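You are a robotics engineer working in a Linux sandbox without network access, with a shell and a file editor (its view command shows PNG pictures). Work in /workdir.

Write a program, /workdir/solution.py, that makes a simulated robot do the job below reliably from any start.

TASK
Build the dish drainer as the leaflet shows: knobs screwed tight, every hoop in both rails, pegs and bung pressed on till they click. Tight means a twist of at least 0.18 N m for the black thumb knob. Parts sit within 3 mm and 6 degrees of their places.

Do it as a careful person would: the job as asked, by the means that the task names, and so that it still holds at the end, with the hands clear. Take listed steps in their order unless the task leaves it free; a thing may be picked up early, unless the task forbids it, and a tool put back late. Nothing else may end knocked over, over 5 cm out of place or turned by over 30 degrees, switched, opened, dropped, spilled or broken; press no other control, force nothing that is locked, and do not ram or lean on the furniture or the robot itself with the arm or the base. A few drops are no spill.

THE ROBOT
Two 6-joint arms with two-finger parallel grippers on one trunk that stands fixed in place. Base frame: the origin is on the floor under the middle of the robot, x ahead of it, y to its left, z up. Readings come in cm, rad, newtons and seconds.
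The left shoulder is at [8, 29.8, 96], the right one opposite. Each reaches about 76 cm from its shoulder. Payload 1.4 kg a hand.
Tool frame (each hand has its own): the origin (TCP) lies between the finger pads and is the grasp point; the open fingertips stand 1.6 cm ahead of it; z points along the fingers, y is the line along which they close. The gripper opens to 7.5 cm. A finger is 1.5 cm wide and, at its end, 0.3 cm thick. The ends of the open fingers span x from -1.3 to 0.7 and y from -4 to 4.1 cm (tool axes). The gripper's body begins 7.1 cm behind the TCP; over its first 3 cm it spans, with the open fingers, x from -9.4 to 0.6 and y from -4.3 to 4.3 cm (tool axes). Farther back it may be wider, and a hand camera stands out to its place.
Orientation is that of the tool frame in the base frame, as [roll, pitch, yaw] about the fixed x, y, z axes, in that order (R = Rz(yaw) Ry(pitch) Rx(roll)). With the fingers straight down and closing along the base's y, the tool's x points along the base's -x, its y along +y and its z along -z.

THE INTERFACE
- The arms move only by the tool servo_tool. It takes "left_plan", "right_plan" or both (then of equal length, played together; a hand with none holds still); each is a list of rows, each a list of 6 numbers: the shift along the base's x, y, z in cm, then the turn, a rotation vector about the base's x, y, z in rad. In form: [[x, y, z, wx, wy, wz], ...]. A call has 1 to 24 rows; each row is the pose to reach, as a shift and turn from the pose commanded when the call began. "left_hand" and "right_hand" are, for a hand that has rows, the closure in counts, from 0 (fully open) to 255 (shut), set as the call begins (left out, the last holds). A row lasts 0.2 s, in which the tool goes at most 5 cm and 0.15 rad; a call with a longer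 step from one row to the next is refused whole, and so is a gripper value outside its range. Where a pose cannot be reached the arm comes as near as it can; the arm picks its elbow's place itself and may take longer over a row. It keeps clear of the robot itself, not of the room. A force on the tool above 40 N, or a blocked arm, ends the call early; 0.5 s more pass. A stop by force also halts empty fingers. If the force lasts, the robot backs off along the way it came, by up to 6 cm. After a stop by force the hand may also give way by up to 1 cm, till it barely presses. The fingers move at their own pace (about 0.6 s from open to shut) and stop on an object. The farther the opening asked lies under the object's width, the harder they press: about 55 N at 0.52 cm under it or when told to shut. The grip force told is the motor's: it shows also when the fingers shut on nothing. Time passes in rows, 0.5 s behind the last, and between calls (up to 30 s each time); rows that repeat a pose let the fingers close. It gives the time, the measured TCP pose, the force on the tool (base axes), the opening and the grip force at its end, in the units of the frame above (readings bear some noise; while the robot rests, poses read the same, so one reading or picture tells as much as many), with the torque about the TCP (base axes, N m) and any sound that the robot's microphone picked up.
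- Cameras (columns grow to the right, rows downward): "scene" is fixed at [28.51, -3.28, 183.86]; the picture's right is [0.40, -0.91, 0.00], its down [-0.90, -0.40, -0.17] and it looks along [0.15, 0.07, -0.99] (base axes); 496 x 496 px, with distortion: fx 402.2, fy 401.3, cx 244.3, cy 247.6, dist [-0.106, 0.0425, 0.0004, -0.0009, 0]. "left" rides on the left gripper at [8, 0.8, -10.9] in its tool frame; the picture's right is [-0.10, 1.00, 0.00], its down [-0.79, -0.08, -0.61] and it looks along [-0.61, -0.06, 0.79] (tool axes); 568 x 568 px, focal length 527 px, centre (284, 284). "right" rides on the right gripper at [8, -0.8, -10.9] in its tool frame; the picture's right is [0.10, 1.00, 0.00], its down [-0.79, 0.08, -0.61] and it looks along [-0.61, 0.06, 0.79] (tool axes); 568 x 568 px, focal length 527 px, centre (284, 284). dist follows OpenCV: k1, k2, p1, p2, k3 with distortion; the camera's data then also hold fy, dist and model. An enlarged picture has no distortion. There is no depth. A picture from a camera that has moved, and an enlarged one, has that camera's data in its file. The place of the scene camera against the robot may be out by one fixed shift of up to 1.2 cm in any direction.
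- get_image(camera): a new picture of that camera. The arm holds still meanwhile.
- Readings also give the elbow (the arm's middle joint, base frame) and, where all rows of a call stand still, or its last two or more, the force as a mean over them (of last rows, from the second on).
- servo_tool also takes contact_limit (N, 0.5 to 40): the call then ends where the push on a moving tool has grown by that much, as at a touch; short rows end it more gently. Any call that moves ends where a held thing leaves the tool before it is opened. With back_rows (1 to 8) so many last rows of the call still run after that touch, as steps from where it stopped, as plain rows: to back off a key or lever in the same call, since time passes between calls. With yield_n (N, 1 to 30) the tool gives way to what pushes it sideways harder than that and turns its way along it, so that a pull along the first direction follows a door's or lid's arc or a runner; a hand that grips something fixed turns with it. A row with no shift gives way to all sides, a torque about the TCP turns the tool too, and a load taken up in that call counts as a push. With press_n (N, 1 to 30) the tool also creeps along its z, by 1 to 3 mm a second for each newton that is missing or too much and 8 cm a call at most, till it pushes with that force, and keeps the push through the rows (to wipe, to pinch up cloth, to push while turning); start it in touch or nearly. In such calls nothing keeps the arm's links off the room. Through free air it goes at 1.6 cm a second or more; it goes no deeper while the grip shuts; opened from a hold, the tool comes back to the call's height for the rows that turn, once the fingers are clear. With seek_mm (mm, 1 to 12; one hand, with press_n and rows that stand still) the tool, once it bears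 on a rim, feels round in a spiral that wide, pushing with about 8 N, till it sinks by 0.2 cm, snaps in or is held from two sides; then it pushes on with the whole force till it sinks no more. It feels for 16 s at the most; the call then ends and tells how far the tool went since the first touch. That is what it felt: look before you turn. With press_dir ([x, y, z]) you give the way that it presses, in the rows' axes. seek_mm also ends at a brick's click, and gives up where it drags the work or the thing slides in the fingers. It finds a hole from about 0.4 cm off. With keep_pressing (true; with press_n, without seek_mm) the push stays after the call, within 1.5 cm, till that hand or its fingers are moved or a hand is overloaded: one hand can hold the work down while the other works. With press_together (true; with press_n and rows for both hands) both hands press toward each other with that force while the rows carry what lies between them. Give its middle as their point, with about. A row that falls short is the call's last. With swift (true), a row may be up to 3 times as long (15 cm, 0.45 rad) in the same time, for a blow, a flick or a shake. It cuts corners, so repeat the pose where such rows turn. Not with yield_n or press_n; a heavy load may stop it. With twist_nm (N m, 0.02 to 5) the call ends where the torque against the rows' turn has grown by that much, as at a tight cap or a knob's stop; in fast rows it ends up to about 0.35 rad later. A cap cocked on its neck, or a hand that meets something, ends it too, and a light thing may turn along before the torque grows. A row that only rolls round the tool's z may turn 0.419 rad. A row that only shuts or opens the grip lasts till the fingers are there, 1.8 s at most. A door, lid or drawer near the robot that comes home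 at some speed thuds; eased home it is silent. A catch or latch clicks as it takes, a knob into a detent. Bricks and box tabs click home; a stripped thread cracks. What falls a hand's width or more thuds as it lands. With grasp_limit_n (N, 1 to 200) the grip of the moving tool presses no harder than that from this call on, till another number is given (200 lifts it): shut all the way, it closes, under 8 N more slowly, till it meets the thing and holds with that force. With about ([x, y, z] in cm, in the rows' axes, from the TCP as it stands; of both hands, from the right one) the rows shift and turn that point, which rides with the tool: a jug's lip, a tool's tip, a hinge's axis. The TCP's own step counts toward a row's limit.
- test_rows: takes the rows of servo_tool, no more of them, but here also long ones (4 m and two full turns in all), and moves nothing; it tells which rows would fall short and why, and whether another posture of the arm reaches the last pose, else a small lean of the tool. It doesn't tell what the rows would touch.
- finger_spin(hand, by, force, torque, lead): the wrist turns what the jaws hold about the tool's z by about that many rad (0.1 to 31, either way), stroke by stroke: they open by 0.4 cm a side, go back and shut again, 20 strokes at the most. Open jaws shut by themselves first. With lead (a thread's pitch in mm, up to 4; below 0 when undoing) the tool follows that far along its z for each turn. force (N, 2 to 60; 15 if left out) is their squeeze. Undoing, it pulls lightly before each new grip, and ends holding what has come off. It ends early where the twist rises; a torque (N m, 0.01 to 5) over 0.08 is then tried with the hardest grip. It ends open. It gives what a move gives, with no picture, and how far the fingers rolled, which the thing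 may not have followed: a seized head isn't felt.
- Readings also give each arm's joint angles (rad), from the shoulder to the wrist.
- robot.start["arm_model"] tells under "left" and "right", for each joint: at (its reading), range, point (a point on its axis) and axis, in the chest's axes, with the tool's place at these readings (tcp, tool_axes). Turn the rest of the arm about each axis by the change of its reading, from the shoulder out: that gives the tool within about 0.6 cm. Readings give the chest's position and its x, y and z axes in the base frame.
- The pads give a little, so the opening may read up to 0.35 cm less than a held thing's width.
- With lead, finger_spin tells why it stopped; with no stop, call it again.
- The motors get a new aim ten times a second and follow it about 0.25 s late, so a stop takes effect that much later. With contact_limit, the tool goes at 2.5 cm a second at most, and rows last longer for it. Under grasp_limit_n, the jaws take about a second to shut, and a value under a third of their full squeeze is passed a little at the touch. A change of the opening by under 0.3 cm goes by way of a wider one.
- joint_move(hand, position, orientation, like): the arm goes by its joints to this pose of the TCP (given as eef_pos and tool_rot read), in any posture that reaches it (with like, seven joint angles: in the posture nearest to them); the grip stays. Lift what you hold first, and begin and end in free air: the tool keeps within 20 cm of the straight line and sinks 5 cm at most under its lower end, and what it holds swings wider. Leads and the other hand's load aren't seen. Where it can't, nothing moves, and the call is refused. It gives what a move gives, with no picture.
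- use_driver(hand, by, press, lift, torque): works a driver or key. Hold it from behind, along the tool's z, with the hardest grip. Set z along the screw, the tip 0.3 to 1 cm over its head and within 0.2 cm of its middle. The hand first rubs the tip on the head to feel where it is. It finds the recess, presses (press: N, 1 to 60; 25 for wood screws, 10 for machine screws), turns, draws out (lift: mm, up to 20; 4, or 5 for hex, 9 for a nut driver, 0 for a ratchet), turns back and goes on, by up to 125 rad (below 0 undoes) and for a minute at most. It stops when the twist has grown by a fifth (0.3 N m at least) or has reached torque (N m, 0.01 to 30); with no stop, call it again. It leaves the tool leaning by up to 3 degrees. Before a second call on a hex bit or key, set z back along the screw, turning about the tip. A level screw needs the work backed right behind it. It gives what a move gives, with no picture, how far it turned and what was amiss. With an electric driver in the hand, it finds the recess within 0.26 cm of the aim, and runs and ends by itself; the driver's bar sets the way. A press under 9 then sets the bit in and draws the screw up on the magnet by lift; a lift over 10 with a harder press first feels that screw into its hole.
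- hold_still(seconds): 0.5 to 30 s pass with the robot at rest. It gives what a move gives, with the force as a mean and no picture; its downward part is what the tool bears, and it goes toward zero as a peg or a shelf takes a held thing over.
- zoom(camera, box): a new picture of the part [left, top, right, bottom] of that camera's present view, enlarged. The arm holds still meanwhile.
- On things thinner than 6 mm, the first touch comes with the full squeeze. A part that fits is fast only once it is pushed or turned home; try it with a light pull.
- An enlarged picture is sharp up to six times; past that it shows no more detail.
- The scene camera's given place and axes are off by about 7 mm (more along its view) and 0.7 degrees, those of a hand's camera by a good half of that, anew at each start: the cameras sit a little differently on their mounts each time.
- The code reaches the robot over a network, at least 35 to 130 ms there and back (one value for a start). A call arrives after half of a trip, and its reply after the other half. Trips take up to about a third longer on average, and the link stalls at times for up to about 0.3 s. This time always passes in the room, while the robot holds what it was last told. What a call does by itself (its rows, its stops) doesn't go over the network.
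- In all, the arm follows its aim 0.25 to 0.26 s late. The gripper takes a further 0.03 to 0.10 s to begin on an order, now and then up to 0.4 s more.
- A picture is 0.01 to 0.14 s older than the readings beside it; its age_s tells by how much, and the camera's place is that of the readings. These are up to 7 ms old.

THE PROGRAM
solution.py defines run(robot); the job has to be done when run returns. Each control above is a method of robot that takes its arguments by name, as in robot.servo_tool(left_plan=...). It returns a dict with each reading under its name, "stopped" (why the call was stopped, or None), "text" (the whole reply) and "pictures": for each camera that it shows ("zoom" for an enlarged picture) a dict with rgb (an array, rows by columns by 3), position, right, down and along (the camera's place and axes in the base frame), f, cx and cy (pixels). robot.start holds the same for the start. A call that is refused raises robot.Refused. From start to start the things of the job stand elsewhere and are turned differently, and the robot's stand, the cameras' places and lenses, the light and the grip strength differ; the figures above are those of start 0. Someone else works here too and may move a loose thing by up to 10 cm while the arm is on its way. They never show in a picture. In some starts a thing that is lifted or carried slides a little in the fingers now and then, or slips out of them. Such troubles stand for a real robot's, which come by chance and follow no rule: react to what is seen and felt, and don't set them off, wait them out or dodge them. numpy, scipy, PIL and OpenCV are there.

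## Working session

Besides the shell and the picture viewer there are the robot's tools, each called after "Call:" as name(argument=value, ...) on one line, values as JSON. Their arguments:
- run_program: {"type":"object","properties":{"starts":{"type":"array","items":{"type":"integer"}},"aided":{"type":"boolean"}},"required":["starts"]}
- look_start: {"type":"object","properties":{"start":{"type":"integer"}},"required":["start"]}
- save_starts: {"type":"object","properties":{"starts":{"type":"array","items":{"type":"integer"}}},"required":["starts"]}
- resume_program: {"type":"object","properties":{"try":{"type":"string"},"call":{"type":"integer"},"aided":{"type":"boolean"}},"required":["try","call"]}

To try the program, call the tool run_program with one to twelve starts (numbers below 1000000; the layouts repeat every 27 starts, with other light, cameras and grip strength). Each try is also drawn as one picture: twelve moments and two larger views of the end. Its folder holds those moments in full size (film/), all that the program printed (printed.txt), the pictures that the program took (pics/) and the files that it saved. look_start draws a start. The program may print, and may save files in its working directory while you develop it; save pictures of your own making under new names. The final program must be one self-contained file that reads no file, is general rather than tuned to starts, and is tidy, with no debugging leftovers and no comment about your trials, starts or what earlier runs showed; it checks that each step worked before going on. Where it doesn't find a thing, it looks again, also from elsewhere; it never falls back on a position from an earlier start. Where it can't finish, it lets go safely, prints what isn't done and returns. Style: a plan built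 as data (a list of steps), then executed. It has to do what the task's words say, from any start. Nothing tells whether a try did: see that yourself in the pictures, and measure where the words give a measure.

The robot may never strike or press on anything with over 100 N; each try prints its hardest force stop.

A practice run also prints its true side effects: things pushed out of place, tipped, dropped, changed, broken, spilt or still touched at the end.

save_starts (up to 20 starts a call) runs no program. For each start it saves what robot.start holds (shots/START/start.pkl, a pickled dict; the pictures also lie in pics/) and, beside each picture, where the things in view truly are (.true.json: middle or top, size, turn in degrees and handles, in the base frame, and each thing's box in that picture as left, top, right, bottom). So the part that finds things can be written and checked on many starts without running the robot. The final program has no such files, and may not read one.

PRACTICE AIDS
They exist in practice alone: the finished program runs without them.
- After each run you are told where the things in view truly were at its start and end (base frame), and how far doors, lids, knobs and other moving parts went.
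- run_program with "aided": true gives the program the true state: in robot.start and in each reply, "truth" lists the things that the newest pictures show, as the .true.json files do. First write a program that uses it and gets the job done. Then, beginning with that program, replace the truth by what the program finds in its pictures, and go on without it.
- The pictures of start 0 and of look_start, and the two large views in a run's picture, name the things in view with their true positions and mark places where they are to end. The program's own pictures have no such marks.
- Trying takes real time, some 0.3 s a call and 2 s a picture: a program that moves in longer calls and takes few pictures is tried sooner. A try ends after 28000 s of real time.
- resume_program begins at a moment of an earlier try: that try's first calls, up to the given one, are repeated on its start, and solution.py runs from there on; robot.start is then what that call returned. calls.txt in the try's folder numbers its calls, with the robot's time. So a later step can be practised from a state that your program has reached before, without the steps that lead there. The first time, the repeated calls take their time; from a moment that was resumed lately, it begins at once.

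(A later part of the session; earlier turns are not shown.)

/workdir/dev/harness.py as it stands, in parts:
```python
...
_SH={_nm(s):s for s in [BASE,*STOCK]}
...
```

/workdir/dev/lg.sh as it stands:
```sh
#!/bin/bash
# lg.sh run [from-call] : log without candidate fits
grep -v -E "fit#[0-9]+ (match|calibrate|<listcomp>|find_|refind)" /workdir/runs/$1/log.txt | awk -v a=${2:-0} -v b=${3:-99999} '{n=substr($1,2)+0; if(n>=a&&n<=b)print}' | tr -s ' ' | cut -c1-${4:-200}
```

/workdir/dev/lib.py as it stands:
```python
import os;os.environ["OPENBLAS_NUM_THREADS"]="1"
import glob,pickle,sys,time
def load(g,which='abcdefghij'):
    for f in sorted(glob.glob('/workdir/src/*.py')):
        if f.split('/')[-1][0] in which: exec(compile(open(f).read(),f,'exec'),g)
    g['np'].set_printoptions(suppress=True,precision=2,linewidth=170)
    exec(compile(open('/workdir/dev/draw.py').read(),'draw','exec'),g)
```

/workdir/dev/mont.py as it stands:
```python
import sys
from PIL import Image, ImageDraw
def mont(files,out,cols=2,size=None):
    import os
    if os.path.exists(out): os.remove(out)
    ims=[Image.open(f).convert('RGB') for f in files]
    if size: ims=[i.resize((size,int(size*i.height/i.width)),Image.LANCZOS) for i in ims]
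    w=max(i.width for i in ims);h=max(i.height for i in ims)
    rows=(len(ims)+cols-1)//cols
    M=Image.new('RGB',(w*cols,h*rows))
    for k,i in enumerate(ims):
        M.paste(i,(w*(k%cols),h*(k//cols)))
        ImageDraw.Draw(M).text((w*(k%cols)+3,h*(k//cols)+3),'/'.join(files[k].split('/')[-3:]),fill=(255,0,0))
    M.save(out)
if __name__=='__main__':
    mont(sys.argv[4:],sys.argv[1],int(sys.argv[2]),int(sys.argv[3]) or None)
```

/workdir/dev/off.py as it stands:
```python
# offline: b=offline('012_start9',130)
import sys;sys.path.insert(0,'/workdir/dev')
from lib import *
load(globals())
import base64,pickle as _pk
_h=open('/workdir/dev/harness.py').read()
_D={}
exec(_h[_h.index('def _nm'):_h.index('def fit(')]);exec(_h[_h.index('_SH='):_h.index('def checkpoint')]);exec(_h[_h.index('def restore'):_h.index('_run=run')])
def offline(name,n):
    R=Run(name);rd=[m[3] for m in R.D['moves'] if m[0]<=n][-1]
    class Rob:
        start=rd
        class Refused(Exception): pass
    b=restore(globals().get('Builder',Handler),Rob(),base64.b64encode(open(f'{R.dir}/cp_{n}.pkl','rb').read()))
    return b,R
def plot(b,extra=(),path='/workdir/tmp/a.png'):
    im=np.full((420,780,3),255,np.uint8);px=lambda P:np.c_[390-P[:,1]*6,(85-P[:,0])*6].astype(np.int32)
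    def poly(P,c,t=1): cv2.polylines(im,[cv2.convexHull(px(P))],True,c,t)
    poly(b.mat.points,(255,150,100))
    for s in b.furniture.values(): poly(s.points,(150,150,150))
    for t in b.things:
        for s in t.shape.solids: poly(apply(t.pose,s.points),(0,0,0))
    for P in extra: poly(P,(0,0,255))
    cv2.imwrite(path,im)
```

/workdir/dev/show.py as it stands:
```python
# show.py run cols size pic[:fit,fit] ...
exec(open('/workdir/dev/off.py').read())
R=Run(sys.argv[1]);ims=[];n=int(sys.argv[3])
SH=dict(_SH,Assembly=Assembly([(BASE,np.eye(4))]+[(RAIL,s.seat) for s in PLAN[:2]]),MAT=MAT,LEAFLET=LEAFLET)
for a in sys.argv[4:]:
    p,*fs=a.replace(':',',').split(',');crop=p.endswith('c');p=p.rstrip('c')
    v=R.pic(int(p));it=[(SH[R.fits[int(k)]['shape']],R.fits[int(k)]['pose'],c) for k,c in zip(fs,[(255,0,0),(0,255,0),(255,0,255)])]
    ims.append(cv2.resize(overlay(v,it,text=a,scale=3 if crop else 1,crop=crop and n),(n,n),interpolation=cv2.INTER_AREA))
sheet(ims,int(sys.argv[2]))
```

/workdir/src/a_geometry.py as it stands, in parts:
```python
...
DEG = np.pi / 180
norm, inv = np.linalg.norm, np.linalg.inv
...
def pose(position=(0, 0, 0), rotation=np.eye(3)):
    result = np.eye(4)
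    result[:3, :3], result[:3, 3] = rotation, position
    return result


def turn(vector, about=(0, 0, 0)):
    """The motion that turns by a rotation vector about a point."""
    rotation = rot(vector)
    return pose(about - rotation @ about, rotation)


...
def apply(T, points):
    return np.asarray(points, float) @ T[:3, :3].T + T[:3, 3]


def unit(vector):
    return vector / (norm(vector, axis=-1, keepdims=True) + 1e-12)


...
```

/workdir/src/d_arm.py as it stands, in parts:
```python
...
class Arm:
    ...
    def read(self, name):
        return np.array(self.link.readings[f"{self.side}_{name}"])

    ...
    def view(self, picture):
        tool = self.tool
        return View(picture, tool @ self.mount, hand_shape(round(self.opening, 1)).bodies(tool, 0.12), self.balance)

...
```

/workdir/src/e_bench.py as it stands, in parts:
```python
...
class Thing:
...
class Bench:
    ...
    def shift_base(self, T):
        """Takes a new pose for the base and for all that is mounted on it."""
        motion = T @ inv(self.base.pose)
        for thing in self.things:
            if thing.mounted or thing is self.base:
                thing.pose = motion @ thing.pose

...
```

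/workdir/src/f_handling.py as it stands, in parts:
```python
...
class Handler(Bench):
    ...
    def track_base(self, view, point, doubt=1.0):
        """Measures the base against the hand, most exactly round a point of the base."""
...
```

```bash
cd /workdir && dev/lg.sh 024_start11 100 240 150 | grep -v -E "fit#|REPLY.*other arm|LET_GO|->" | head -34; dev/lg.sh 024_start4 100 170 150 | grep -v -E "REPLY.*other arm" | head -30
```

```text
[117 p42 309s] CHECKPOINT 117 find the parts
[117 p42 309s] ===== bring the base within reach
[117 p42 309s] EXAMINE rail@[37.52 11.49 75.38] T5
[120 p43 320s] SET_ASIDE rail@[37.55 11.16 75.28] T4 
[120 p43 320s] GRASP rail@[37.55 11.16 75.28] T4 move(left c=2.9 g=0.00 z0=[ 0.08 -0.01 -1. ] to [41.99 51. 74.82] x1=[-1. 0. -0.])
[128 p45 334s] PUT_DOWN left [41.99 51. 74.82]
[134 p46 347s] EXAMINE rail@[31.3 11.84 75.44] T2
[138 p47 355s] SET_ASIDE rail@[31.16 11.29 75.52] T1 
[138 p47 355s] GRASP rail@[31.16 11.29 75.52] T1 move(left c=2.9 g=0.25 z0=[-0.02 -0.13 -0.99] to [41.99 57. 74.82] x1=[-0.99 0. -0.13])
[146 p49 369s] PUT_DOWN left [41.99 57. 74.82]
[152 p50 384s] EXAMINE hoop@[47.14 -4.14 76.5 ] T92
[155 p51 392s] SET_ASIDE hoop@[51.18 -8.69 76.43] T90 
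[155 p51 392s] EXAMINE bung@[ 39.34 -11.29 75.43] T1
[157 p52 400s] SET_ASIDE bung@[ 39.27 -11.37 75.48] T0 
[157 p52 400s] GRASP bung@[ 39.27 -11.37 75.48] T0 move(right c=2.9 g=0.50 z0=[ 0.26 0.01 -0.97] to [ 44.99 -31.5 75.52] x1=[-0.97 0. -0.26])
[165 p54 415s] PUT_DOWN right [ 44.99 -31.5 75.52]
[170 p55 425s] EXAMINE hoop@[51.18 -8.69 76.43] T90
[173 p56 430s] SET_ASIDE hoop@[47.42 -4.6 76.36] T90 
[173 p56 430s] EXAMINE divider@[ 48.59 -22.88 75.49] T1
[175 p57 435s] SET_ASIDE divider@[ 48.47 -22.55 75.33] T0 
[175 p57 435s] GRASP divider@[ 48.47 -22.55 75.33] T0 move(right c=3.0 g=0.50 z0=[ 0.25 -0.06 -0.97] to [ 41.99 -37.5 74.82] x1=[-0.68 0.68 -0.26])
[183 p59 449s] PUT_DOWN right [ 41.99 -37.5 74.82]
[188 p60 459s] EXAMINE hoop@[47.42 -4.6 76.36] T90
[191 p61 465s] SET_ASIDE hoop@[47.04 -3.73 76.45] T90 
[191 p61 465s] EXAMINE peg@[ 32.55 -15.1 75.52] T1
[193 p62 472s] SET_ASIDE peg@[ 32.44 -14.66 75.3 ] T0 
[193 p62 472s] GRASP peg@[ 32.44 -14.66 75.3 ] T0 move(right c=2.7 g=0.25 z0=[ 0.11 0.07 -0.99] to [ 46.49 -27. 75.52] x1=[-0.99 0. -0.13])
[201 p64 487s] PUT_DOWN right [ 46.49 -27. 75.52]
[206 p65 497s] EXAMINE hoop@[47.04 -3.73 76.45] T90
[209 p66 502s] SET_ASIDE hoop@[47.05 -3.05 76.47] T90 
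[209 p66 502s] RECOVER
[210 p66 506s] CHECK_BASE
[213 p67 512s] EXAMINE hoop@[47.05 -3.05 76.47] T90
[215 p68 522s] SET_ASIDE hoop@[46.55 -3.2 76.45] T90 
[123 p41 313s] CHECKPOINT 123 find the parts
[123 p41 313s] ===== bring the base within reach
[123 p41 313s] EXAMINE rail@[39.33 12.75 75.32] T1
[125 p42 321s] SET_ASIDE rail@[39.54 12.47 75.16] T1 
[125 p42 321s] GRASP rail@[39.54 12.47 75.16] T1 move(left c=4.0 g=0.00 z0=[ 0.01 -0. -1. ] to [43.5 51. 74.63] x1=[-1. 0. -0.])
[133 p44 335s] PUT_DOWN left [43.5 51. 74.63]
[134 p44 338s] REPLY servo_tool True ['stopped in row 13 (left hand): the held thing left the tool; the commanded pose is now the measured one']
[134 p44 338s] TROUBLE in put_down the left arm was stopped: stopped in row 13 (left hand): the held thing left the tool; the commanded pose is now th
[134 p44 338s] RECOVER
[136 p44 341s] CHECK_BASE
[140 p45 347s] EXAMINE rail@[46.59 30.4 75.95] T0
[144 p47 356s] EXAMINE rail@[46.96 20.75 77.29] T87
[146 p48 364s] SET_ASIDE rail@[47.25 20.96 77.26] T89 
[146 p48 364s] -> False
[146 p48 364s] RECOVER
[147 p48 366s] CHECK_BASE
[150 p49 372s] EXAMINE rail@[47.25 20.96 77.26] T89
[152 p50 379s] SET_ASIDE rail@[47.24 20.92 77.27] T90 
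[152 p50 379s] -> False
[152 p50 379s] RECOVER
[153 p50 382s] CHECK_BASE
[156 p51 388s] EXAMINE rail@[47.24 20.92 77.27] T90
[158 p52 395s] SET_ASIDE rail@[47.3 21.39 77.81] T88 
[158 p52 395s] -> False
[158 p52 395s] RECOVER
[159 p52 398s] CHECK_BASE
[162 p53 406s] EXAMINE rail@[47.3 21.39 77.81] T88
[165 p54 417s] SET_ASIDE rail@[47.21 21.44 77.69] T88 
[165 p54 417s] -> False
[165 p54 417s] CHECKPOINT 165 bring the base within reach
```

```bash
cd /workdir && sed -i 's/(RAIL,s.seat) for s in PLAN\[:2\]/(RAIL,s.pose) for s in SEATS[:2]/' dev/show.py && dev/lg.sh 024_start10 270 370 170 | grep -v -E "REPLY.*other arm" | head -48; python dev/show.py 024_start4 3 420 44 45 48
```

```text
[272 p80 636s] fit#1429 check_hold rail s=0.80 n=158 at [37.99 17.08 80.95] d=[-0. 0.01 0.05 0.07 0. 0.03]
[272 p80 636s] fit#1430 check_hold rail s=0.83 n=157 at [38. 17.14 80.99] d=[ 0.01 0.06 0.09 0.24 -0.01 0.03]
[272 p80 636s] fit#1431 check_hold rail s=0.83 n=157 at [38. 17.14 80.99] d=[ 0.01 0.06 0.09 0.25 -0. 0.04]
[272 p80 636s] fit#1432 track_base Assembly s=0.55 n=160 at [43.25 11.4 74.56] d=[ 0.14 0.11 0.2 -0.64 -0.1 -0.04]
[272 p80 636s] sight [ 0. -0.25 5.56 0.01 -0.51 6.11] hold [ 0.01 -0. -0.07 -0.01 0.2 -0.03] F [ 0.9 -0.9 1.7] 0.03 
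[274 p81 639s] fit#1433 check_hold rail s=0.81 n=158 at [38.26 17.35 78.63] d=[0. 0.02 0.02 0.06 0. 0.01]
[274 p81 639s] fit#1434 check_hold rail s=0.83 n=157 at [38.27 17.39 78.66] d=[ 0.01 0.06 0.05 0.2 0.03 -0.01]
[274 p81 639s] fit#1435 check_hold rail s=0.84 n=157 at [38.27 17.39 78.66] d=[ 0.01 0.06 0.05 0.21 0.01 -0.01]
[274 p81 639s] fit#1436 track_base Assembly s=0.49 n=114 at [43.34 11.38 74.53] d=[ 0.09 -0.03 0.04 -0.45 -0.08 -0.05]
[274 p81 639s] sight [-0.32 -0.11 3.37 -0.31 -0.32 3.69] hold [ 0.03 0. -0.1 -0. 0.26 -0.04] F [-0.1 -0.3 1.4] 0.08 
[275 p81 641s] ready [-0.17 -0.04 3.04 -0.17 -0.23 3.28]
[276 p81 642s] enter True [ 0.1 0.03 2.12 0.1 -0.09 2. ] hold [ 0.03 0. -0.1 -0. 0.26 -0.04] F [-2.1 0.2 2.4] 0.03 
[279 p82 646s] fit#1437 check_hold rail s=0.82 n=158 at [38.53 16.88 75. ] d=[0. 0.02 0.01 0.07 0. 0.01]
[279 p82 646s] fit#1438 check_hold rail s=0.83 n=157 at [38.53 16.91 75.02] d=[0. 0.05 0.04 0.17 0.02 0.01]
[279 p82 646s] fit#1439 check_hold rail s=0.83 n=157 at [38.53 16.92 75.02] d=[0. 0.05 0.04 0.18 0.02 0.01]
[279 p82 646s] fit#1440 track_base Assembly s=0.74 n=180 at [43.39 11.42 74.61] d=[ 0.05 0.04 0.13 -0.36 -0.77 0.09]
[279 p82 646s] sight [ 0.15 0.06 -0.06 0.15 -0.01 -0.2 ] hold [ 0.04 0. -0.12 -0. 0.32 -0.05] F [-0.2 -0.6 5. ] 0.03 
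[279 p82 646s] LET_GO left
[282 p83 651s] INSPECT rail@[38.56 16.92 75.02] T1 v107
[282 p83 651s] fit#1441 track_base Assembly s=0.57 n=339 at [43.26 11.34 74.58] d=[-0.12 -0.08 0.07 -0.65 -0.6 0.11]
[282 p83 651s] fit#1442 height rail s=0.85 n=181 at [38.41 16.93 75.08] d=[ 0.04 -0.02 -0. 0.21 0.36 -0.08]
[282 p83 651s] fit#1443 height rail s=0.84 n=181 at [38.41 16.94 75.09] d=[ 0.04 -0.02 -0.59 0.25 0.35 -0.09]
[282 p83 651s] -> -0.01
[282 p83 651s] CHECKPOINT 282 mount rail 2
[282 p83 651s] ===== mount knob 1
[282 p83 651s] EXAMINE knob@[27.7 25.15 73.83] T12
[285 p84 656s] SET_ASIDE knob@[28.59 23.09 74.99] T87 
[285 p84 656s] GRASP knob@[28.59 23.09 74.99] T87 move(left c=10.1 g=1.75 z0=[ 0.13 -0.55 -0.82] to [43.5 26.99 74.98] x1=[-0.61 0. -0.79])
[287 p84 662s] REPLY servo_tool False ["left hand out of reach, approached as far as the arm can: row 15 (row 15: the arm would meet the robot's body; short by 0.3 cm and
[287 p84 662s] TROUBLE in grasp the left arm was stopped: out of reach
[287 p84 662s] RECOVER
[293 p84 670s] CHECK_BASE
[297 p85 677s] EXAMINE knob@[28.59 23.09 74.99] T87
[299 p86 681s] SET_ASIDE knob@[28.57 23.1 75.02] T87 
[299 p86 681s] GRASP knob@[28.57 23.1 75.02] T87 move(left c=12.9 g=3.75 z0=[ 0.29 -0.53 -0.8 ] to [43.5 26.99 74.98] x1=[-0.61 0. -0.79])
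[305 p88 694s] TROUBLE in grasp the knob has moved
[305 p88 694s] RECOVER
[311 p88 704s] CHECK_BASE
[316 p89 712s] EXAMINE knob@[28.61 23.4 75.06] T87
[318 p90 718s] SET_ASIDE knob@[28.5 23.21 75.03] T87 
[318 p90 718s] GRASP knob@[28.5 23.21 75.03] T87 move(left c=9.9 g=1.75 z0=[ 0.15 -0.55 -0.82] to [43.5 26.99 74.98] x1=[-0.61 0. -0.79])
[324 p92 731s] TROUBLE in grasp the knob has moved
[324 p92 731s] RECOVER
[328 p92 738s] CHECK_BASE
[333 p93 748s] EXAMINE knob@[28.78 23.32 74.99] T87
[335 p94 753s] SET_ASIDE knob@[28.45 23.09 75.08] T87 
[335 p94 753s] GRASP knob@[28.45 23.09 75.08] T87 move(left c=14.3 g=3.75 z0=[ 0.24 -0.56 -0.8 ] to [43.5 26.99 74.98] x1=[-0.61 0. -0.79])
[344 p96 771s] PUT_DOWN left [43.5 26.99 74.98]
```

View /workdir/tmp/a.png

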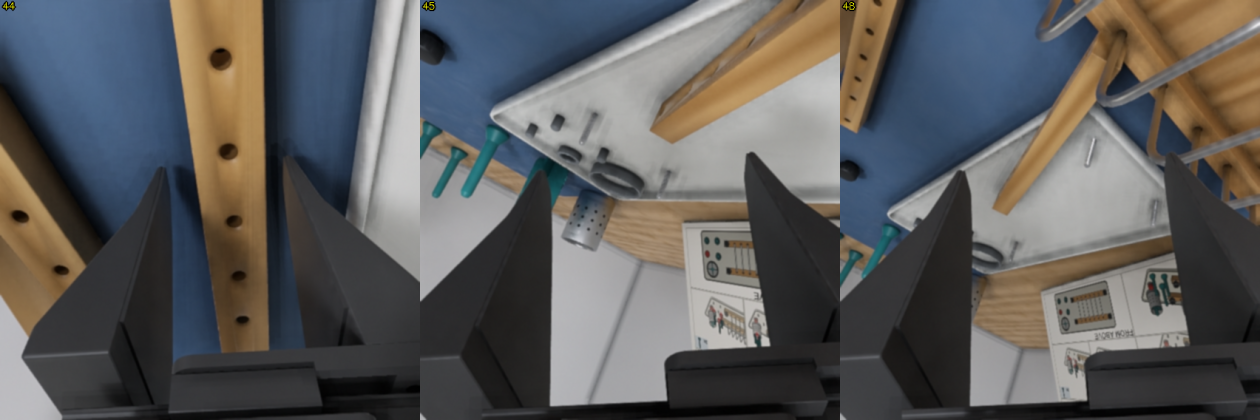

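```bash
cd /workdir && cat > dev/tr.py <<'E'
# tr.py run name [from to]: truth changes
import sys,pickle,numpy as np
D=pickle.load(open(f'/workdir/runs/{sys.argv[1]}/log.pkl','rb'));seen=set()
for c,p,T in D['truth']:
    for t in (T if isinstance(T,list) else sum([v if isinstance(v,list) else [v] for v in T.values()],[])):
        if sys.argv[2] in str(t.get('name',t)):
            k=str({a:b for a,b in t.items() if 'box' not in a and a!='name'})
            if k not in seen: seen.add(k);print(c,p,k)
E
python dev/tr.py 024_start10 knob | cut -c1-250 | head -12; grep -E "^\[(285|299|30[0-5]|34[0-9]) " runs/024_start10/log.txt | grep fit# | tr -s ' ' | cut -c1-130 | tail -12
```

```text
3 0 {'centre': [27.0, 24.5, 75.2], 'size': [2.7, 2.7, 1.8], 'yaw': -157.0, 'tilt': 25, 'foot_top_z': [73.7, 76.8]}
3 0 {'centre': [48.1, -20.4, 75.6], 'size': [2.7, 2.7, 1.8], 'yaw': -72.0, 'tilt': 0, 'foot_top_z': [74.7, 76.5]}
3 0 {'centre': [26.1, -13.4, 74.9], 'size': [2.7, 2.7, 1.8], 'yaw': -98.0, 'tilt': 0, 'foot_top_z': [74.0, 75.8]}
3 0 {'centre': [28.9, -17.7, 75.6], 'size': [2.7, 2.7, 1.8], 'yaw': -177.0, 'tilt': 0, 'foot_top_z': [74.7, 76.5]}
213 66 {'centre': [26.9, 24.5, 75.2], 'size': [2.7, 2.7, 1.8], 'yaw': -157.0, 'tilt': 25, 'foot_top_z': [73.7, 76.8]}
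229 68 {'centre': [26.9, 24.5, 75.2], 'size': [2.7, 2.7, 1.8], 'yaw': -157.0, 'tilt': 26, 'foot_top_z': [73.7, 76.8]}
347 97 {'centre': [42.8, 26.8, 79.7], 'size': [2.7, 2.7, 1.8], 'yaw': 79.0, 'tilt': 90, 'foot_top_z': [77.9, 81.5]}
349 98 {'centre': [42.2, 26.9, 79.4], 'size': [2.7, 2.7, 1.8], 'yaw': 79.0, 'tilt': 89, 'foot_top_z': [77.6, 81.2]}
367 104 {'centre': [42.5, 27.2, 76.6], 'size': [2.7, 2.7, 1.8], 'yaw': 94.0, 'tilt': 61, 'foot_top_z': [74.5, 78.7]}
[299 p86 681s] fit#1494 match knob s=0.56 n=50 at [27.86 23.22 74.9 ] d=[ 0.08 -0.08 -0.09 4.57 -3.61 11.27]
[299 p86 681s] fit#1495 match knob s=0.45 n=66 at [28.41 23.58 75.53] d=[ 0.03 0.11 0.07 -2.18 6.35 -7.29]
[299 p86 681s] fit#1496 match knob s=0.36 n=68 at [28.56 24.09 76.15] d=[-0.32 -0.37 -0.01 3.73 5.18 -1.72]
[303 p87 690s] fit#1497 match knob s=0.31 n=54 at [28.61 23.4 75.06] d=[ 0.04 0.29 0.04 -0.2 -0.04 4.52]
[305 p88 694s] fit#1498 match knob s=0.25 n=62 at [28.64 23.4 75.06] d=[ 0.03 0.01 0. -0.09 -0.03 1.56]
[341 p96 766s] fit#1559 match knob s=0.31 n=62 at [28.5 23.31 75.03] d=[ 0.12 -0.02 0.03 -0.15 -0. -0.05]
[347 p97 779s] fit#1560 check_hold knob s=0.17 n=46 at [43.55 26.49 77.9 ] d=[ 0. 0. 0. -0. 0.03 -0. ]
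[347 p97 779s] fit#1561 check_hold knob s=0.21 n=45 at [43.55 26.49 77.89] d=[ 0. 0. -0.01 -0.02 2.81 -0.08]
[347 p97 779s] fit#1562 check_hold knob s=0.20 n=45 at [43.5 26.49 77.87] d=[-0.05 -0.01 -0.03 -0.02 5.21 -0.13]
[349 p98 781s] fit#1563 check_hold knob s=0.21 n=46 at [42.98 26.53 77.65] d=[ 0. 0. -0. -0. 0.02 -0. ]
[349 p98 781s] fit#1564 check_hold knob s=0.22 n=46 at [43.01 26.53 77.63] d=[ 0.03 -0. -0.03 -0. 1.9 -0.05]
[349 p98 781s] fit#1565 check_hold knob s=0.23 n=45 at [43.05 26.52 77.61] d=[ 0.07 -0.01 -0.05 0. 3.35 -0.08]
```

```bash
cd /workdir && python dev/show.py 024_start10 4 330 84 86 87:1497 97:1560
```

```text
(no output)
```

View /workdir/tmp/a.png

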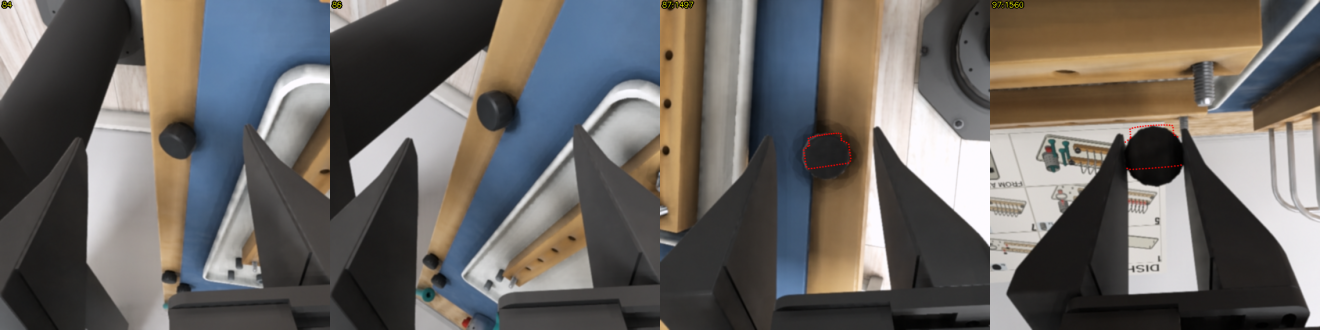

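```bash
cd /workdir && grep -n -E "TROUBLE|INSPECT|=====|TIGHTEN" runs/024_start5/log.txt | tr -s ' ' | cut -c1-110 | sed -n '/knob 1/,/knob 2/p'; dev/lg.sh 024_start5 345 372 150 | grep -v track_base;  grep -B4 -E "TROUBLE.*not on its" runs/024_start7/log.txt | tr -s ' ' | cut -c1-140
```

```text
1228:[266 p75 613s] ===== mount knob 1
1328:[362 p94 818s] TIGHTEN left 
1334:[368 p95 825s] INSPECT knob@[43.79 13.33 77.28] T0 v119
1345:[372 p96 835s] INSPECT knob@[44.22 13.45 77.23] T0 
1362:[390 p100 869s] TIGHTEN left 
1367:[392 p100 872s] TROUBLE in let_go the left arm was stopped: out of reach
1374:[398 p101 885s] INSPECT knob@[44.84 13.22 77.23] T0 
1382:[409 p104 908s] TROUBLE in grasp the fingers missed the knob
1389:[416 p105 923s] INSPECT knob@[45.06 13.37 77.02] T0 
1406:[434 p109 955s] TIGHTEN left 
1411:[439 p110 962s] INSPECT knob@[45.29 13.15 77.25] T0 v134
1418:[439 p110 962s] ===== mount knob 2
[347 p92 781s] fit#1218 height knob s=0.71 n=57 at [44.02 13.32 77.39] d=[ 0.03 0.01 0.13 0. 0.14 -0.01]
[347 p92 781s] fit#1219 height knob s=0.70 n=57 at [44.01 13.31 77.41] d=[ 0.03 0. -0.4 0.03 0.14 -0.01]
[349 p92 784s] -> 0.13
[350 p92 791s] turn {'twist_nm': 0.15} False M [-0.2 0. 0.08] F [ 6.1 -2.5 0.7] lag 1.7 j6 -1.246
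[350 p92 791s] REGRIP left 
[353 p93 796s] fit#1221 height knob s=0.69 n=57 at [43.97 13.32 77.35] d=[ 0.03 0.01 0.09 0. 0.18 -0. ]
[353 p93 796s] fit#1222 height knob s=0.69 n=57 at [43.97 13.31 77.36] d=[ 0.03 -0. -0.44 0.03 0.18 -0. ]
[355 p93 799s] -> 0.09
[356 p93 805s] turn {'twist_nm': 0.15} False M [-0.16 -0.06 0.07] F [ 6.2 -2.3 0. ] lag 1.8 j6 -1.246
[356 p93 805s] REGRIP left 
[359 p94 811s] fit#1224 height knob s=0.72 n=57 at [44.01 13.5 77.32] d=[ 0.03 0.01 0.04 0.02 0.15 -0.01]
[359 p94 811s] fit#1225 height knob s=0.71 n=57 at [44.01 13.49 77.33] d=[ 0.03 -0. -0.5 0.05 0.14 -0.01]
[361 p94 814s] -> 0.04
[362 p94 818s] REPLY servo_tool True ['stopped in row 11 (left hand): the torque grew by the amount asked; the commanded pose is now the measured one'
[362 p94 818s] turn {'twist_nm': 0.15} True M [ 0.03 0.34 -0.32] F [ 9.9 -2.2 1.3] lag 0.0 j6 0.607
[362 p94 818s] TIGHTEN left 
[363 p94 819s] turn {'rest': 2} False M [-0.24 0.12 0.27] F [-7. 3.9 0. ] lag 3.6 j6 0.583
[364 p94 820s] turn {'rest': 2} False M [-0.25 0.08 0.38] F [-8.5 4.3 -0.8] lag 4.3 j6 0.466
[365 p94 821s] turn {'rest': 2} False M [-0.07 -0.16 0.58] F [-9.2 4.2 -0.2] lag 5.0 j6 0.351
[365 p94 821s] -> True
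[365 p94 821s] LET_GO left
[368 p95 825s] INSPECT knob@[43.79 13.33 77.28] T0 v119
[368 p95 825s] fit#1227 height knob s=0.66 n=50 at [44.31 13.16 77.59] d=[ 0.04 -0.03 0.26 0.14 0.22 0. ]
[368 p95 825s] fit#1228 height knob s=0.62 n=50 at [44.3 13.16 77.62] d=[ 0.02 -0.02 -0.26 0.14 0.16 -0. ]
[368 p95 825s] -> 0.26
[368 p95 825s] RECOVER
[369 p95 827s] CHECK_BASE
[372 p96 835s] INSPECT knob@[44.22 13.45 77.23] T0 
[745 p167 1438s] REGRIP right 
[748 p168 1444s] fit#1585 track_base Assembly s=0.42 n=106 at [45.57 -2.61 75.81] d=[-0.03 0.07 0.03 0.03 0.15 0.04]
[748 p168 1444s] fit#1586 height knob s=0.17 n=57 at [40.68 -8.7 78.33] d=[ 0. -0. -0.11 0.02 0.04 -0. ]
[748 p168 1444s] fit#1587 height knob s=0.17 n=61 at [40.68 -8.69 79.3 ] d=[-0. 0. 0.31 0.01 0.02 -0. ]
[748 p168 1444s] TROUBLE in regrip the knob is not on its stud
--
[802 p179 1546s] REGRIP right 
[805 p180 1552s] fit#1618 track_base Assembly s=0.42 n=106 at [45.59 -2.57 75.85] d=[ 0.12 0.03 -0.03 -0.07 0.08 -0.01]
[805 p180 1552s] fit#1619 height knob s=0.22 n=57 at [40.73 -8.65 78.21] d=[ 0.02 0.01 -0.27 -0.07 0.1 0. ]
[805 p180 1552s] fit#1620 height knob s=0.17 n=58 at [40.71 -8.66 78.92] d=[ 0. -0. -0.11 0.03 -0. -0. ]
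[805 p180 1552s] TROUBLE in regrip the knob is not on its stud
--
[828 p185 1594s] REGRIP right 
[831 p186 1600s] fit#1634 track_base Assembly s=0.41 n=105 at [45.6 -2.6 75.83] d=[ 0.11 0.11 -0.04 -0.03 0.08 -0.04]
[831 p186 1600s] fit#1635 height knob s=0.19 n=57 at [40.73 -8.68 78.11] d=[ 0.01 0.01 -0.35 -0.02 0.01 0. ]
[831 p186 1600s] fit#1636 height knob s=0.18 n=59 at [40.73 -8.69 78.83] d=[ 0.01 0.01 -0.18 -0.02 0.06 0. ]
[831 p186 1600s] TROUBLE in regrip the knob is not on its stud
```

```bash
cd /workdir && dev/lg.sh 024_start7 690 730 150 | grep -v -E "track_base|check_hold" | tail -22; dev/lg.sh 024_start5 372 409 150 | grep -E "height|match|TROUB"; python dev/show.py 024_start7 2 450 168:1585,1586 186:1634,1635; cp tmp/a.png tmp/b.png;  python dev/show.py 024_start5 2 450 95:1226,1227 104; python dev/mont.py tmp/a.png 1 900 tmp/b.png tmp/a.png 2>/dev/null; python -c "
import cv2,numpy as np
" ; python dev/show.py 024_start5 2 450 95:1226,1227 104; python -c "
import cv2,numpy as np
cv2.imwrite('/workdir/tmp/a.png',np.vstack([cv2.imread('/workdir/tmp/b.png'),cv2.imread('/workdir/tmp/a.png')]))"
```

```text
[701 p157 1355s] fit#1555 height knob s=0.67 n=51 at [50.37 -8.66 78.47] d=[ 0.01 0. 0.03 -0.07 0.07 -0. ]
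[701 p157 1355s] fit#1556 height knob s=0.65 n=51 at [50.36 -8.66 78.52] d=[-0. 0. -0.47 -0.09 0. -0. ]
[701 p157 1355s] -> 0.03
[701 p157 1355s] CHECKPOINT 701 mount knob 3
[701 p157 1355s] ===== mount knob 4
[701 p157 1355s] EXAMINE knob@[ 40.35 -30.03 75.85] T0
[704 p158 1360s] GRASP knob@[ 39.97 -29.98 75.96] T0 move(right c=4.1 g=0.00 z0=[ 0. -0. -1.] to [40.36 -8.81 78.4 ] x1=[ 0.01 -1. -0. ])
[715 p161 1380s] sight [-0.2 0.65 4.29] hold [-0.23 -0. 0.08 0. -0.88 0. ] F [-4.8 -3.8 0.2] -0.06 
[717 p162 1382s] sight [-0.09 0.39 1.94] hold [-0.24 -0. 0.08 0. -0.89 0. ] F [-2.2 -3.4 2.9] 0.04 
[718 p162 1384s] ready [-0. 0.25 1.6 ]
[719 p162 1385s] enter True [-0.05 0.09 0.64] hold [-0.24 -0. 0.08 0. -0.89 0. ] F [-0.5 -0.8 5.2] -0.01 
[720 p162 1391s] turn {'twist_nm': 0.25} False M [ 0.39 -0.36 0.04] F [4.1 1.3 3.7] lag 5.4 j6 1.143
[720 p162 1391s] REGRIP right 
[723 p163 1396s] fit#1574 height knob s=0.59 n=61 at [40.69 -8.27 79.12] d=[-0.03 0.03 0.57 -0.24 -0.25 -0.01]
[723 p163 1396s] fit#1575 height knob s=0.58 n=61 at [40.7 -8.27 79.14] d=[-0.02 0.02 0.04 -0.23 -0.22 -0.01]
[725 p163 1399s] -> 0.57
[726 p163 1403s] turn {'swift': True} False M [ 0.2 -0.73 0.07] F [3.2 1.6 0.6] lag 6.6 j6 1.679
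[726 p163 1403s] REGRIP right 
[727 p163 1404s] REPLY servo_tool False ["right hand out of reach, approached as far as the arm can: row 1 (row 1: the arm can't take that pose from t
[727 p163 1404s] TROUBLE in regrip the right arm was stopped: out of reach
[727 p163 1404s] RECOVER
[730 p163 1409s] CHECK_BASE
[376 p97 846s] fit#1234 height knob s=0.90 n=34 at [44.46 13.19 77.16] d=[ 0.03 0.02 0.06 -0.14 0.15 0. ]
[376 p97 846s] fit#1235 height knob s=0.89 n=34 at [44.46 13.2 77.17] d=[ 0.02 0.02 -0.47 -0.16 0.14 0. ]
[387 p100 865s] fit#1239 height knob s=0.74 n=56 at [44.57 13.13 77.28] d=[ 0.02 0.01 0.02 -0.02 0.1 -0. ]
[387 p100 865s] fit#1240 height knob s=0.73 n=56 at [44.57 13.12 77.29] d=[ 0.02 0. -0.51 0.02 0.1 -0. ]
[392 p100 872s] TROUBLE in let_go the left arm was stopped: out of reach
[402 p102 895s] fit#1246 height knob s=0.85 n=35 at [45.13 13.21 77.22] d=[-0. -0.01 0.1 0.08 -0.04 -0. ]
[402 p102 895s] fit#1247 height knob s=0.84 n=35 at [45.13 13.21 77.23] d=[-0.01 -0.01 -0.44 0.07 -0.07 -0. ]
[409 p104 908s] TROUBLE in grasp the fingers missed the knob
```

View /workdir/tmp/a.png

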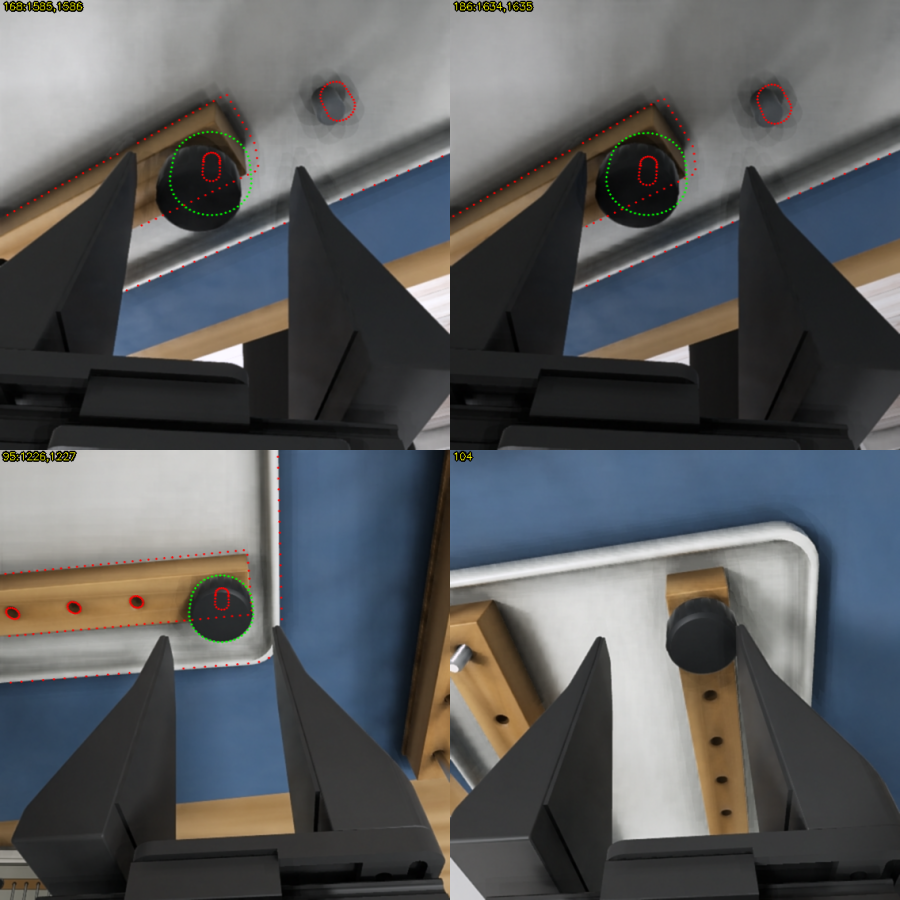

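```bash
cd /workdir && sed -n '/^class View/,$p' src/b_vision.py
```

```text
class View:
    """A picture with the pose of its camera and the robot's own bodies in it."""

    def __init__(self, picture, camera, hidden_by=(), balance=1.0):
        self.raw, self.balance = picture["rgb"], balance
        self.f = picture["f"]
        self.centre = np.array([picture["cx"], picture["cy"]]) - 0.5
        self.size = np.array(self.raw.shape[1::-1])
        self.camera = camera
        self.hidden_by = list(hidden_by)
        self.cues = {}

    @cached_property
    def rgb(self):
        return cv2.GaussianBlur((self.raw * self.balance).astype(np.float32), (0, 0), 0.7)

    @property
    def eye(self):
        return self.camera[:3, 3]

    def depth(self, points):
        return (points - self.eye) @ self.camera[:3, 2]

    def project(self, points):
        local = (points - self.eye) @ self.camera[:3, :3]
        return local[..., :2] / np.maximum(local[..., 2:], 0.1) * self.f + self.centre

    def ray(self, pixels):
        flat = (np.asarray(pixels) - self.centre) / self.f
        return flat @ self.camera[:3, :2].T + self.camera[:3, 2]

    def at_height(self, pixels, z):
        ray = self.ray(pixels)
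        return self.eye + ray * (z - self.eye[2]) / np.minimum(ray[..., 2:], -1e-3)

    def shows(self, points, border=3):
        pixels = self.project(points)
        return ((pixels > border) & (pixels < self.size - 1 - border)).all(-1)

    def cue(self, name):
        """A picture in which the named material is brighter than its surroundings."""
        if name not in self.cues:
            r, g, b = cv2.split(np.log(self.rgb + 12))
            self.cues[name] = {
                "any": lambda: cv2.merge([r, g, b]),
                "light": lambda: (2 * r + g + b) / 4,
                "dark": lambda: -np.maximum(r, b),
                "wood": lambda: 0.8 * r - 0.6 * b,
                "teal": lambda: g - 0.4 * r - 0.6 * b,
                "red": lambda: (r - g) / 2,
                "blue": lambda: (b - r) / 2,
                "grey": lambda: -abs(r - b) / 2,
            }[name]()
        return self.cues[name]

    def colours(self, points):
        u, v = np.clip(self.project(points).round().astype(int), 0, self.size - 1).T
        return self.rgb[v, u]

    def whitening(self, points):
        """The gains that take the colour cast out of points that are known to be white."""
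        seen = self.shows(points) & ~hidden(self.eye, points, self.hidden_by)
        white = np.median(self.colours(points[seen]), axis=0) if seen.any() else np.ones(3)
        return white.mean() / white

    def has_colour(self, name, points):
        """Whether the picture has the colour of the named material at each point."""
        r, g, b = np.log(self.colours(points) + 12).T
        usual = np.log(np.median(self.rgb[:self.size[1] * 2 // 3:8, ::8].max(2)) + 12)
        return self.shows(points, 0) & {
            "wood": (r - b > 0.35) & (r - g < 0.55),
            "teal": (g - r > 0.35) & (b - g < 0.14),
            "red": r - g > 0.65,
            "black": (np.maximum(r, b) < usual - 0.3) & (abs(r - b) < 0.4),
            None: True,
        }[name]

    def edge_maps(self, cue, reach):
        """For twelve directions, at half size: whether the cue falls that way within reach."""
        if (cue, reach) not in self.cues:
            image = cv2.GaussianBlur(self.cue(cue), (0, 0), 0.5 + reach / 12)
            du, dv = (cv2.Sobel(image, -1, *order).reshape(*image.shape[:2], -1) / -4
                      for order in ((1, 0), (0, 1)))
            maps = np.zeros((12, *(self.size[::-1] + 1) // 2), np.uint8)
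            for k, (c, s, _) in enumerate(circle(1, 0, count=12).tolist()):
                fall, aside = du * c + dv * s, abs(du * s - dv * c).max(2)
                fall = np.maximum((abs(fall) if cue == "any" else fall).max(2) - 1.5 * aside, 0)
                weight = (255 * fall ** 2 / (fall ** 2 + 0.07 ** 2)).astype(np.uint8)
                weight = cv2.dilate(weight, np.ones((2 * reach + 1,) * 2, np.uint8))
                maps[k, 1:-1, 1:-1] = cv2.blur(weight, (reach | 1,) * 2)[::2, ::2][1:-1, 1:-1]
            self.cues[cue, reach] = maps
        return self.cues[cue, reach]

    def unbounded(self):
        """The same camera with no border to its picture and nothing in its way."""
        wide = copy.copy(self)
        wide.centre, wide.size, wide.hidden_by = self.centre + 3000, self.size + 6000, []
        return wide

    def box_round(self, points, least=0):
        """The square part of the picture that shows the points."""
        pixels = self.project(np.asarray(points))
        side = min(max(np.ptp(pixels, axis=0).max(), least, self.size[0] / 6), self.size.min())
        corner = np.clip((pixels.min(0) + pixels.max(0) - side) / 2, 0, self.size - side).astype(int)
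        return [*corner.tolist(), *(corner + int(side)).tolist()]

    def sample(self, image, pixels):
        pixels = pixels.astype(np.float32)
        return cv2.remap(image, pixels[..., 0], pixels[..., 1], cv2.INTER_LINEAR,
                         borderMode=cv2.BORDER_REPLICATE)

    def edges_near(self, cue, pixels, normals, span, keep=4):
        """Offsets along each normal, and weights, of the edges where the cue falls."""
        line = pixels[:, None] + normals[:, None] * np.arange(-span - 2, span + 3)[:, None]
        side = normals[:, None, ::-1] * [1.2, -1.2]
        colour, value = (sum(self.sample(image, line + side * k) for k in (-1, 0, 1)) / 3
                         for image in (self.rgb, self.cue(cue)))
        slope = norm(colour[:, :-2] - colour[:, 2:], axis=2)
        left, mid, right = slope[:, :-2], slope[:, 1:-1], slope[:, 2:]
        offset = 0.5 * (left - right) / np.minimum(left - 2 * mid + right, -1e-6)
        offset = np.clip(offset, -1, 1) + np.arange(-span, span + 1)
        fall = value[:, 1:-3] - value[:, 3:-1]
        fall = norm(fall, axis=2) / 1.5 if cue == "any" else np.maximum(fall, 0)
        fall = fall * ((mid >= left) & (mid > right))
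        weight = fall ** 2 / (fall ** 2 + 0.06 ** 2)
        weight *= fall / (maximum_filter1d(fall, 9, axis=1) + 1e-6)
        best = np.argsort(-weight, axis=1)[:, :keep]
        return np.take_along_axis(offset, best, 1), np.take_along_axis(weight, best, 1)


def hidden(eye, points, bodies, reach=1.0):
    """Which points are covered by bodies, given as (solid, pose, margin)."""
    covered = np.zeros(len(points), bool)
    sight = unit(points - eye)
    for solid, T, margin in bodies:
        to_middle = apply(T, solid.middle) - eye
        off_line = to_middle @ to_middle - (sight @ to_middle) ** 2
        near = (off_line < (solid.radius + margin + 0.1) ** 2) & ~covered
        if near.any():
            back = inv(T)
            covered[near] = solid.crossed(apply(back, eye), apply(back, points[near]),
                                          margin, reach)
    return covered


def outline(view, points):
    """Samples of the outline of a convex set of points: places and outward normals."""
    points = points[view.depth(points) > 1.5]
    nothing = np.zeros((0, 3)), np.zeros((0, 2))
    if len(points) < 3:
        return nothing
    pixels = view.project(points)
    if (pixels.max(0) < 0).any() or (pixels.min(0) > view.size).any():
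        return nothing
    first = cv2.convexHull(pixels.astype(np.float32), returnPoints=False).ravel()
    second = np.roll(first, -1)
    sides = pixels[second] - pixels[first]
    ends = np.r_[0, np.cumsum(norm(sides, axis=1))]
    count = int(2.5 * np.sqrt(ends[-1]) + ends[-1] / 30) + 1
    at = (np.arange(count) + 0.5) * ends[-1] / count
    k = np.searchsorted(ends, at) - 1
    share = (at - ends[k]) / (ends[k + 1] - ends[k])
    a, b = points[first[k]], points[second[k]]
    share = share * view.depth(a) / (share * view.depth(a) + (1 - share) * view.depth(b))
    places = a + (b - a) * share[:, None]
    keep = view.shows(places)
    return places[keep], unit(sides[k][keep, ::-1] * [1, -1])


def edge_evidence(shape, T, frame, spread, views, bodies):
    """For each edge sample: pixels per unit of motion in frame, and the edges near it."""
    gains, offsets, weights = [np.zeros((0, 6))], [np.zeros((0, 4))], [np.zeros((0, 4))]
    for view in views:
        places, normals, cues = shape.visible_edges(T, view, bodies)
        pixels = view.project(places)
        slope = -(normals * (pixels - view.centre)).sum(1)
        push = np.c_[normals * view.f, slope] / view.depth(places)[:, None]
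        push = push @ view.camera[:3, :3].T @ frame[:3, :3]
        gain = np.c_[push, np.cross(apply(inv(frame), places), push)]
        for cue in np.unique(cues):
            mine = cues == cue
            span = int(min(6 + 3 * np.median(norm(gain[mine] * spread, axis=1)), 110))
            offset, weight = view.edges_near(cue, pixels[mine], normals[mine], span)
            gains.append(gain[mine])
            offsets.append(offset)
            weights.append(weight)
    return np.vstack(gains), np.vstack(offsets), np.vstack(weights)


def settle_on_edges(gains, offsets, weights, starts, widths, mean):
    """Pulls each start (in units of the prior) onto the edges; returns the best one."""
    x = starts
    outer = (gains[:, :, None] * gains[:, None]).reshape(-1, 36)
    for width in widths:
        miss = offsets - (x @ gains.T)[..., None]
        match = weights * np.exp(-0.5 * (miss / width) ** 2)
        share = match / (match.sum(2, keepdims=True) + 0.2) / (2.5 * width) ** 2
        information = (share.sum(2) @ outer).reshape(-1, 6, 6)
        pull = (share * offsets).sum(2) @ gains + mean
        x = np.linalg.solve(information + np.eye(6), pull[..., None])[..., 0]
    best = np.argmax(match.max(2).sum(1) - ((x - mean) ** 2).sum(1))
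    return x[best], information[best], match[best].max(1).mean()


def fit(shape, guess, views, spread, bodies=(), frame=None):
    """Moves a shape from a guess onto the edges in the views.

    spread says how far the guess may be off, along and about the axes of frame
    (by default the world's axes at the shape's origin). The support of the result
    is the share of the expected edges that the pictures confirm.
    """
    frame = pose(guess[:3, 3]) if frame is None else frame
    spread = np.array(spread, float) * [1, 1, 1, DEG, DEG, DEG]
    total, T = np.zeros(6), guess
    for scale in (1.0, 0.15, 0.0, 0.0):
        gains, offsets, weights = edge_evidence(shape, T, frame, spread * scale, views, bodies)
        if len(gains) < 12:
            return Fit(guess, np.zeros((6, 6)), 0.0, len(gains))
        gains = gains * spread
        starts = np.zeros((1, 6))
        if scale:
            starts = np.r_[starts, np.random.default_rng(0).normal(0, 1.2 * scale, (47, 6))]
        widest = max(2.0, 0.5 * scale * np.median(norm(gains, axis=1)))
        widths = np.r_[np.geomspace(widest, 1.0, 9), 1.0]
        x, information, support = settle_on_edges(gains, offsets, weights, starts, widths, -total)
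        total += x
        step = x * spread
        T = frame @ pose(step[:3], rot(step[3:])) @ inv(frame) @ T
        frame = frame @ pose(step[:3])
    return Fit(T, information / np.outer(spread, spread), support, len(gains))


def search(shape, view, stances, places, slack, keep=4):
    """The poses, of all stances at all places, whose edges the view confirms best.

    A stance is a pose that is shifted by a place; edges may be off by slack.
    """
    middle = places[norm(places - places.mean(0), axis=1).argmin()]
    reach = int(np.clip(round(slack * view.f / view.depth(middle)), 1, 24))
    bare = view.unbounded()
    shifts = ((places - middle) @ view.camera[:3, :3]).astype(np.float32)
    found = []
    for stance in stances:
        points, normals, cues = shape.visible_edges(pose(middle) @ stance, bare, [])
        if len(points) < 12:
            continue
        points = ((points - view.eye) @ view.camera[:3, :3]).astype(np.float32)
        ways = np.round(np.arctan2(normals[:, 1], normals[:, 0]) * 6 / np.pi).astype(int) % 12
        tried = np.arange(len(places))
        for count, survivors in ((24, 80), (200, 12)):
            chosen = np.zeros(len(points), bool)
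            chosen[np.linspace(0, len(points) - 1, count).astype(int)] = True
            scores = np.zeros(len(tried))
            for cue in np.unique(cues[chosen]):
                mine = chosen & (cues == cue)
                local = points[mine] + shifts[tried, None]
                pixels = local[..., :2] / np.maximum(local[..., 2:], 1) * view.f + view.centre
                u, v = np.moveaxis((np.clip(pixels + 1, 0, view.size - 1) / 2).astype(int), -1, 0)
                scores += view.edge_maps(cue, reach)[ways[mine], v, u].sum(1) / (255 * chosen.sum())
            best = np.argsort(-scores)[:survivors]
            tried, scores = tried[best], scores[best]
        found += [(score, k, stance) for score, k in zip(scores, tried)]
    poses = []
    for _, k, stance in sorted(found, key=lambda entry: -entry[0])[:300]:
        T = pose(places[k]) @ stance
        steps = (change(T, other) for other in poses)
        if len(poses) < keep and all(norm(s[:3]) > 4 * slack or norm(s[3:]) > 0.7 for s in steps):
            poses.append(T)
    return poses
```

```bash
cd /workdir && cat > dev/t_track.py <<'E'
exec(open('/workdir/dev/off.py').read())
import time,re
def cases(name,every=3):
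    R=Run(name);cps=sorted(int(re.findall(r'cp_(\d+)',f)[0]) for f in glob.glob(R.dir+'/cp_*'));B={}
    for k,f in [(k,f) for k,f in enumerate(R.fits) if f['by']=='track_base'][::every]:
        n=max([c for c in cps if c<f['call']])
        if n not in B: B[n]=offline(name,n)[0]
        b=B[n];b.things=[t for t in b.things if t is b.base or t.mounted and not hasattr(t,'tmp')];b.shift_base(f['pose'])
        o=[g for g in R.fits[k-4:k+3] if g['call']==f['call'] and g['by'] in('check_hold','height')]
        if o:
            g=max(o,key=lambda g:g['support']);t=Thing(_SH[g['shape']],g['pose']);t.tmp=1;t.mounted=g['by']=='height';b.things.append(t)
        v=R.view(f['views'][0])
        yield k,b,v,apply(inv(f['guess']),f['frame'][:3,3]),f,(o and o[0]['shape']+o[0]['by'][0])
if __name__=='__main__':
    rng=np.random.default_rng(0);out=[]
    for s in (0,2,5,7,8,13,16):
        for k,b,v,pt,f,what in cases(f'024_start{s}',4):
            b.track_base(v,pt);ref=b.base.pose;e0=norm(apply(ref,pt)-apply(f['pose'],pt));row=[]
            for size in (.4,.8,1.3):
                b.shift_base(pose(size*unit(np.r_[rng.normal(size=2),0])+Z*rng.normal()*.15)@turn(Z*rng.normal()*size*2*DEG,apply(ref,pt))@ref)
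                t=time.time()
                try: b.track_base(v,pt);e=norm((apply(b.base.pose,pt)-apply(ref,pt)))
                except Trouble: e=9
                row.append(e)
            out.append([e0]+row+[f['support'],time.time()-t])
            if max(out[-1][:4])>.3 and len(sys.argv)>1: print(s,k,what,np.round(out[-1],2))
    out=np.array(out);print(len(out),(out[:,:4]>.3).mean(0).round(3),np.median(out,0).round(3),np.percentile(out[:,4],[1,10,50]))
E
python dev/t_track.py
```

```text
164 [0.18 0.07 0.15 0.18] [0.01 0.03 0.01 0.01 0.66 0.08] [0.11 0.28 0.66]
```

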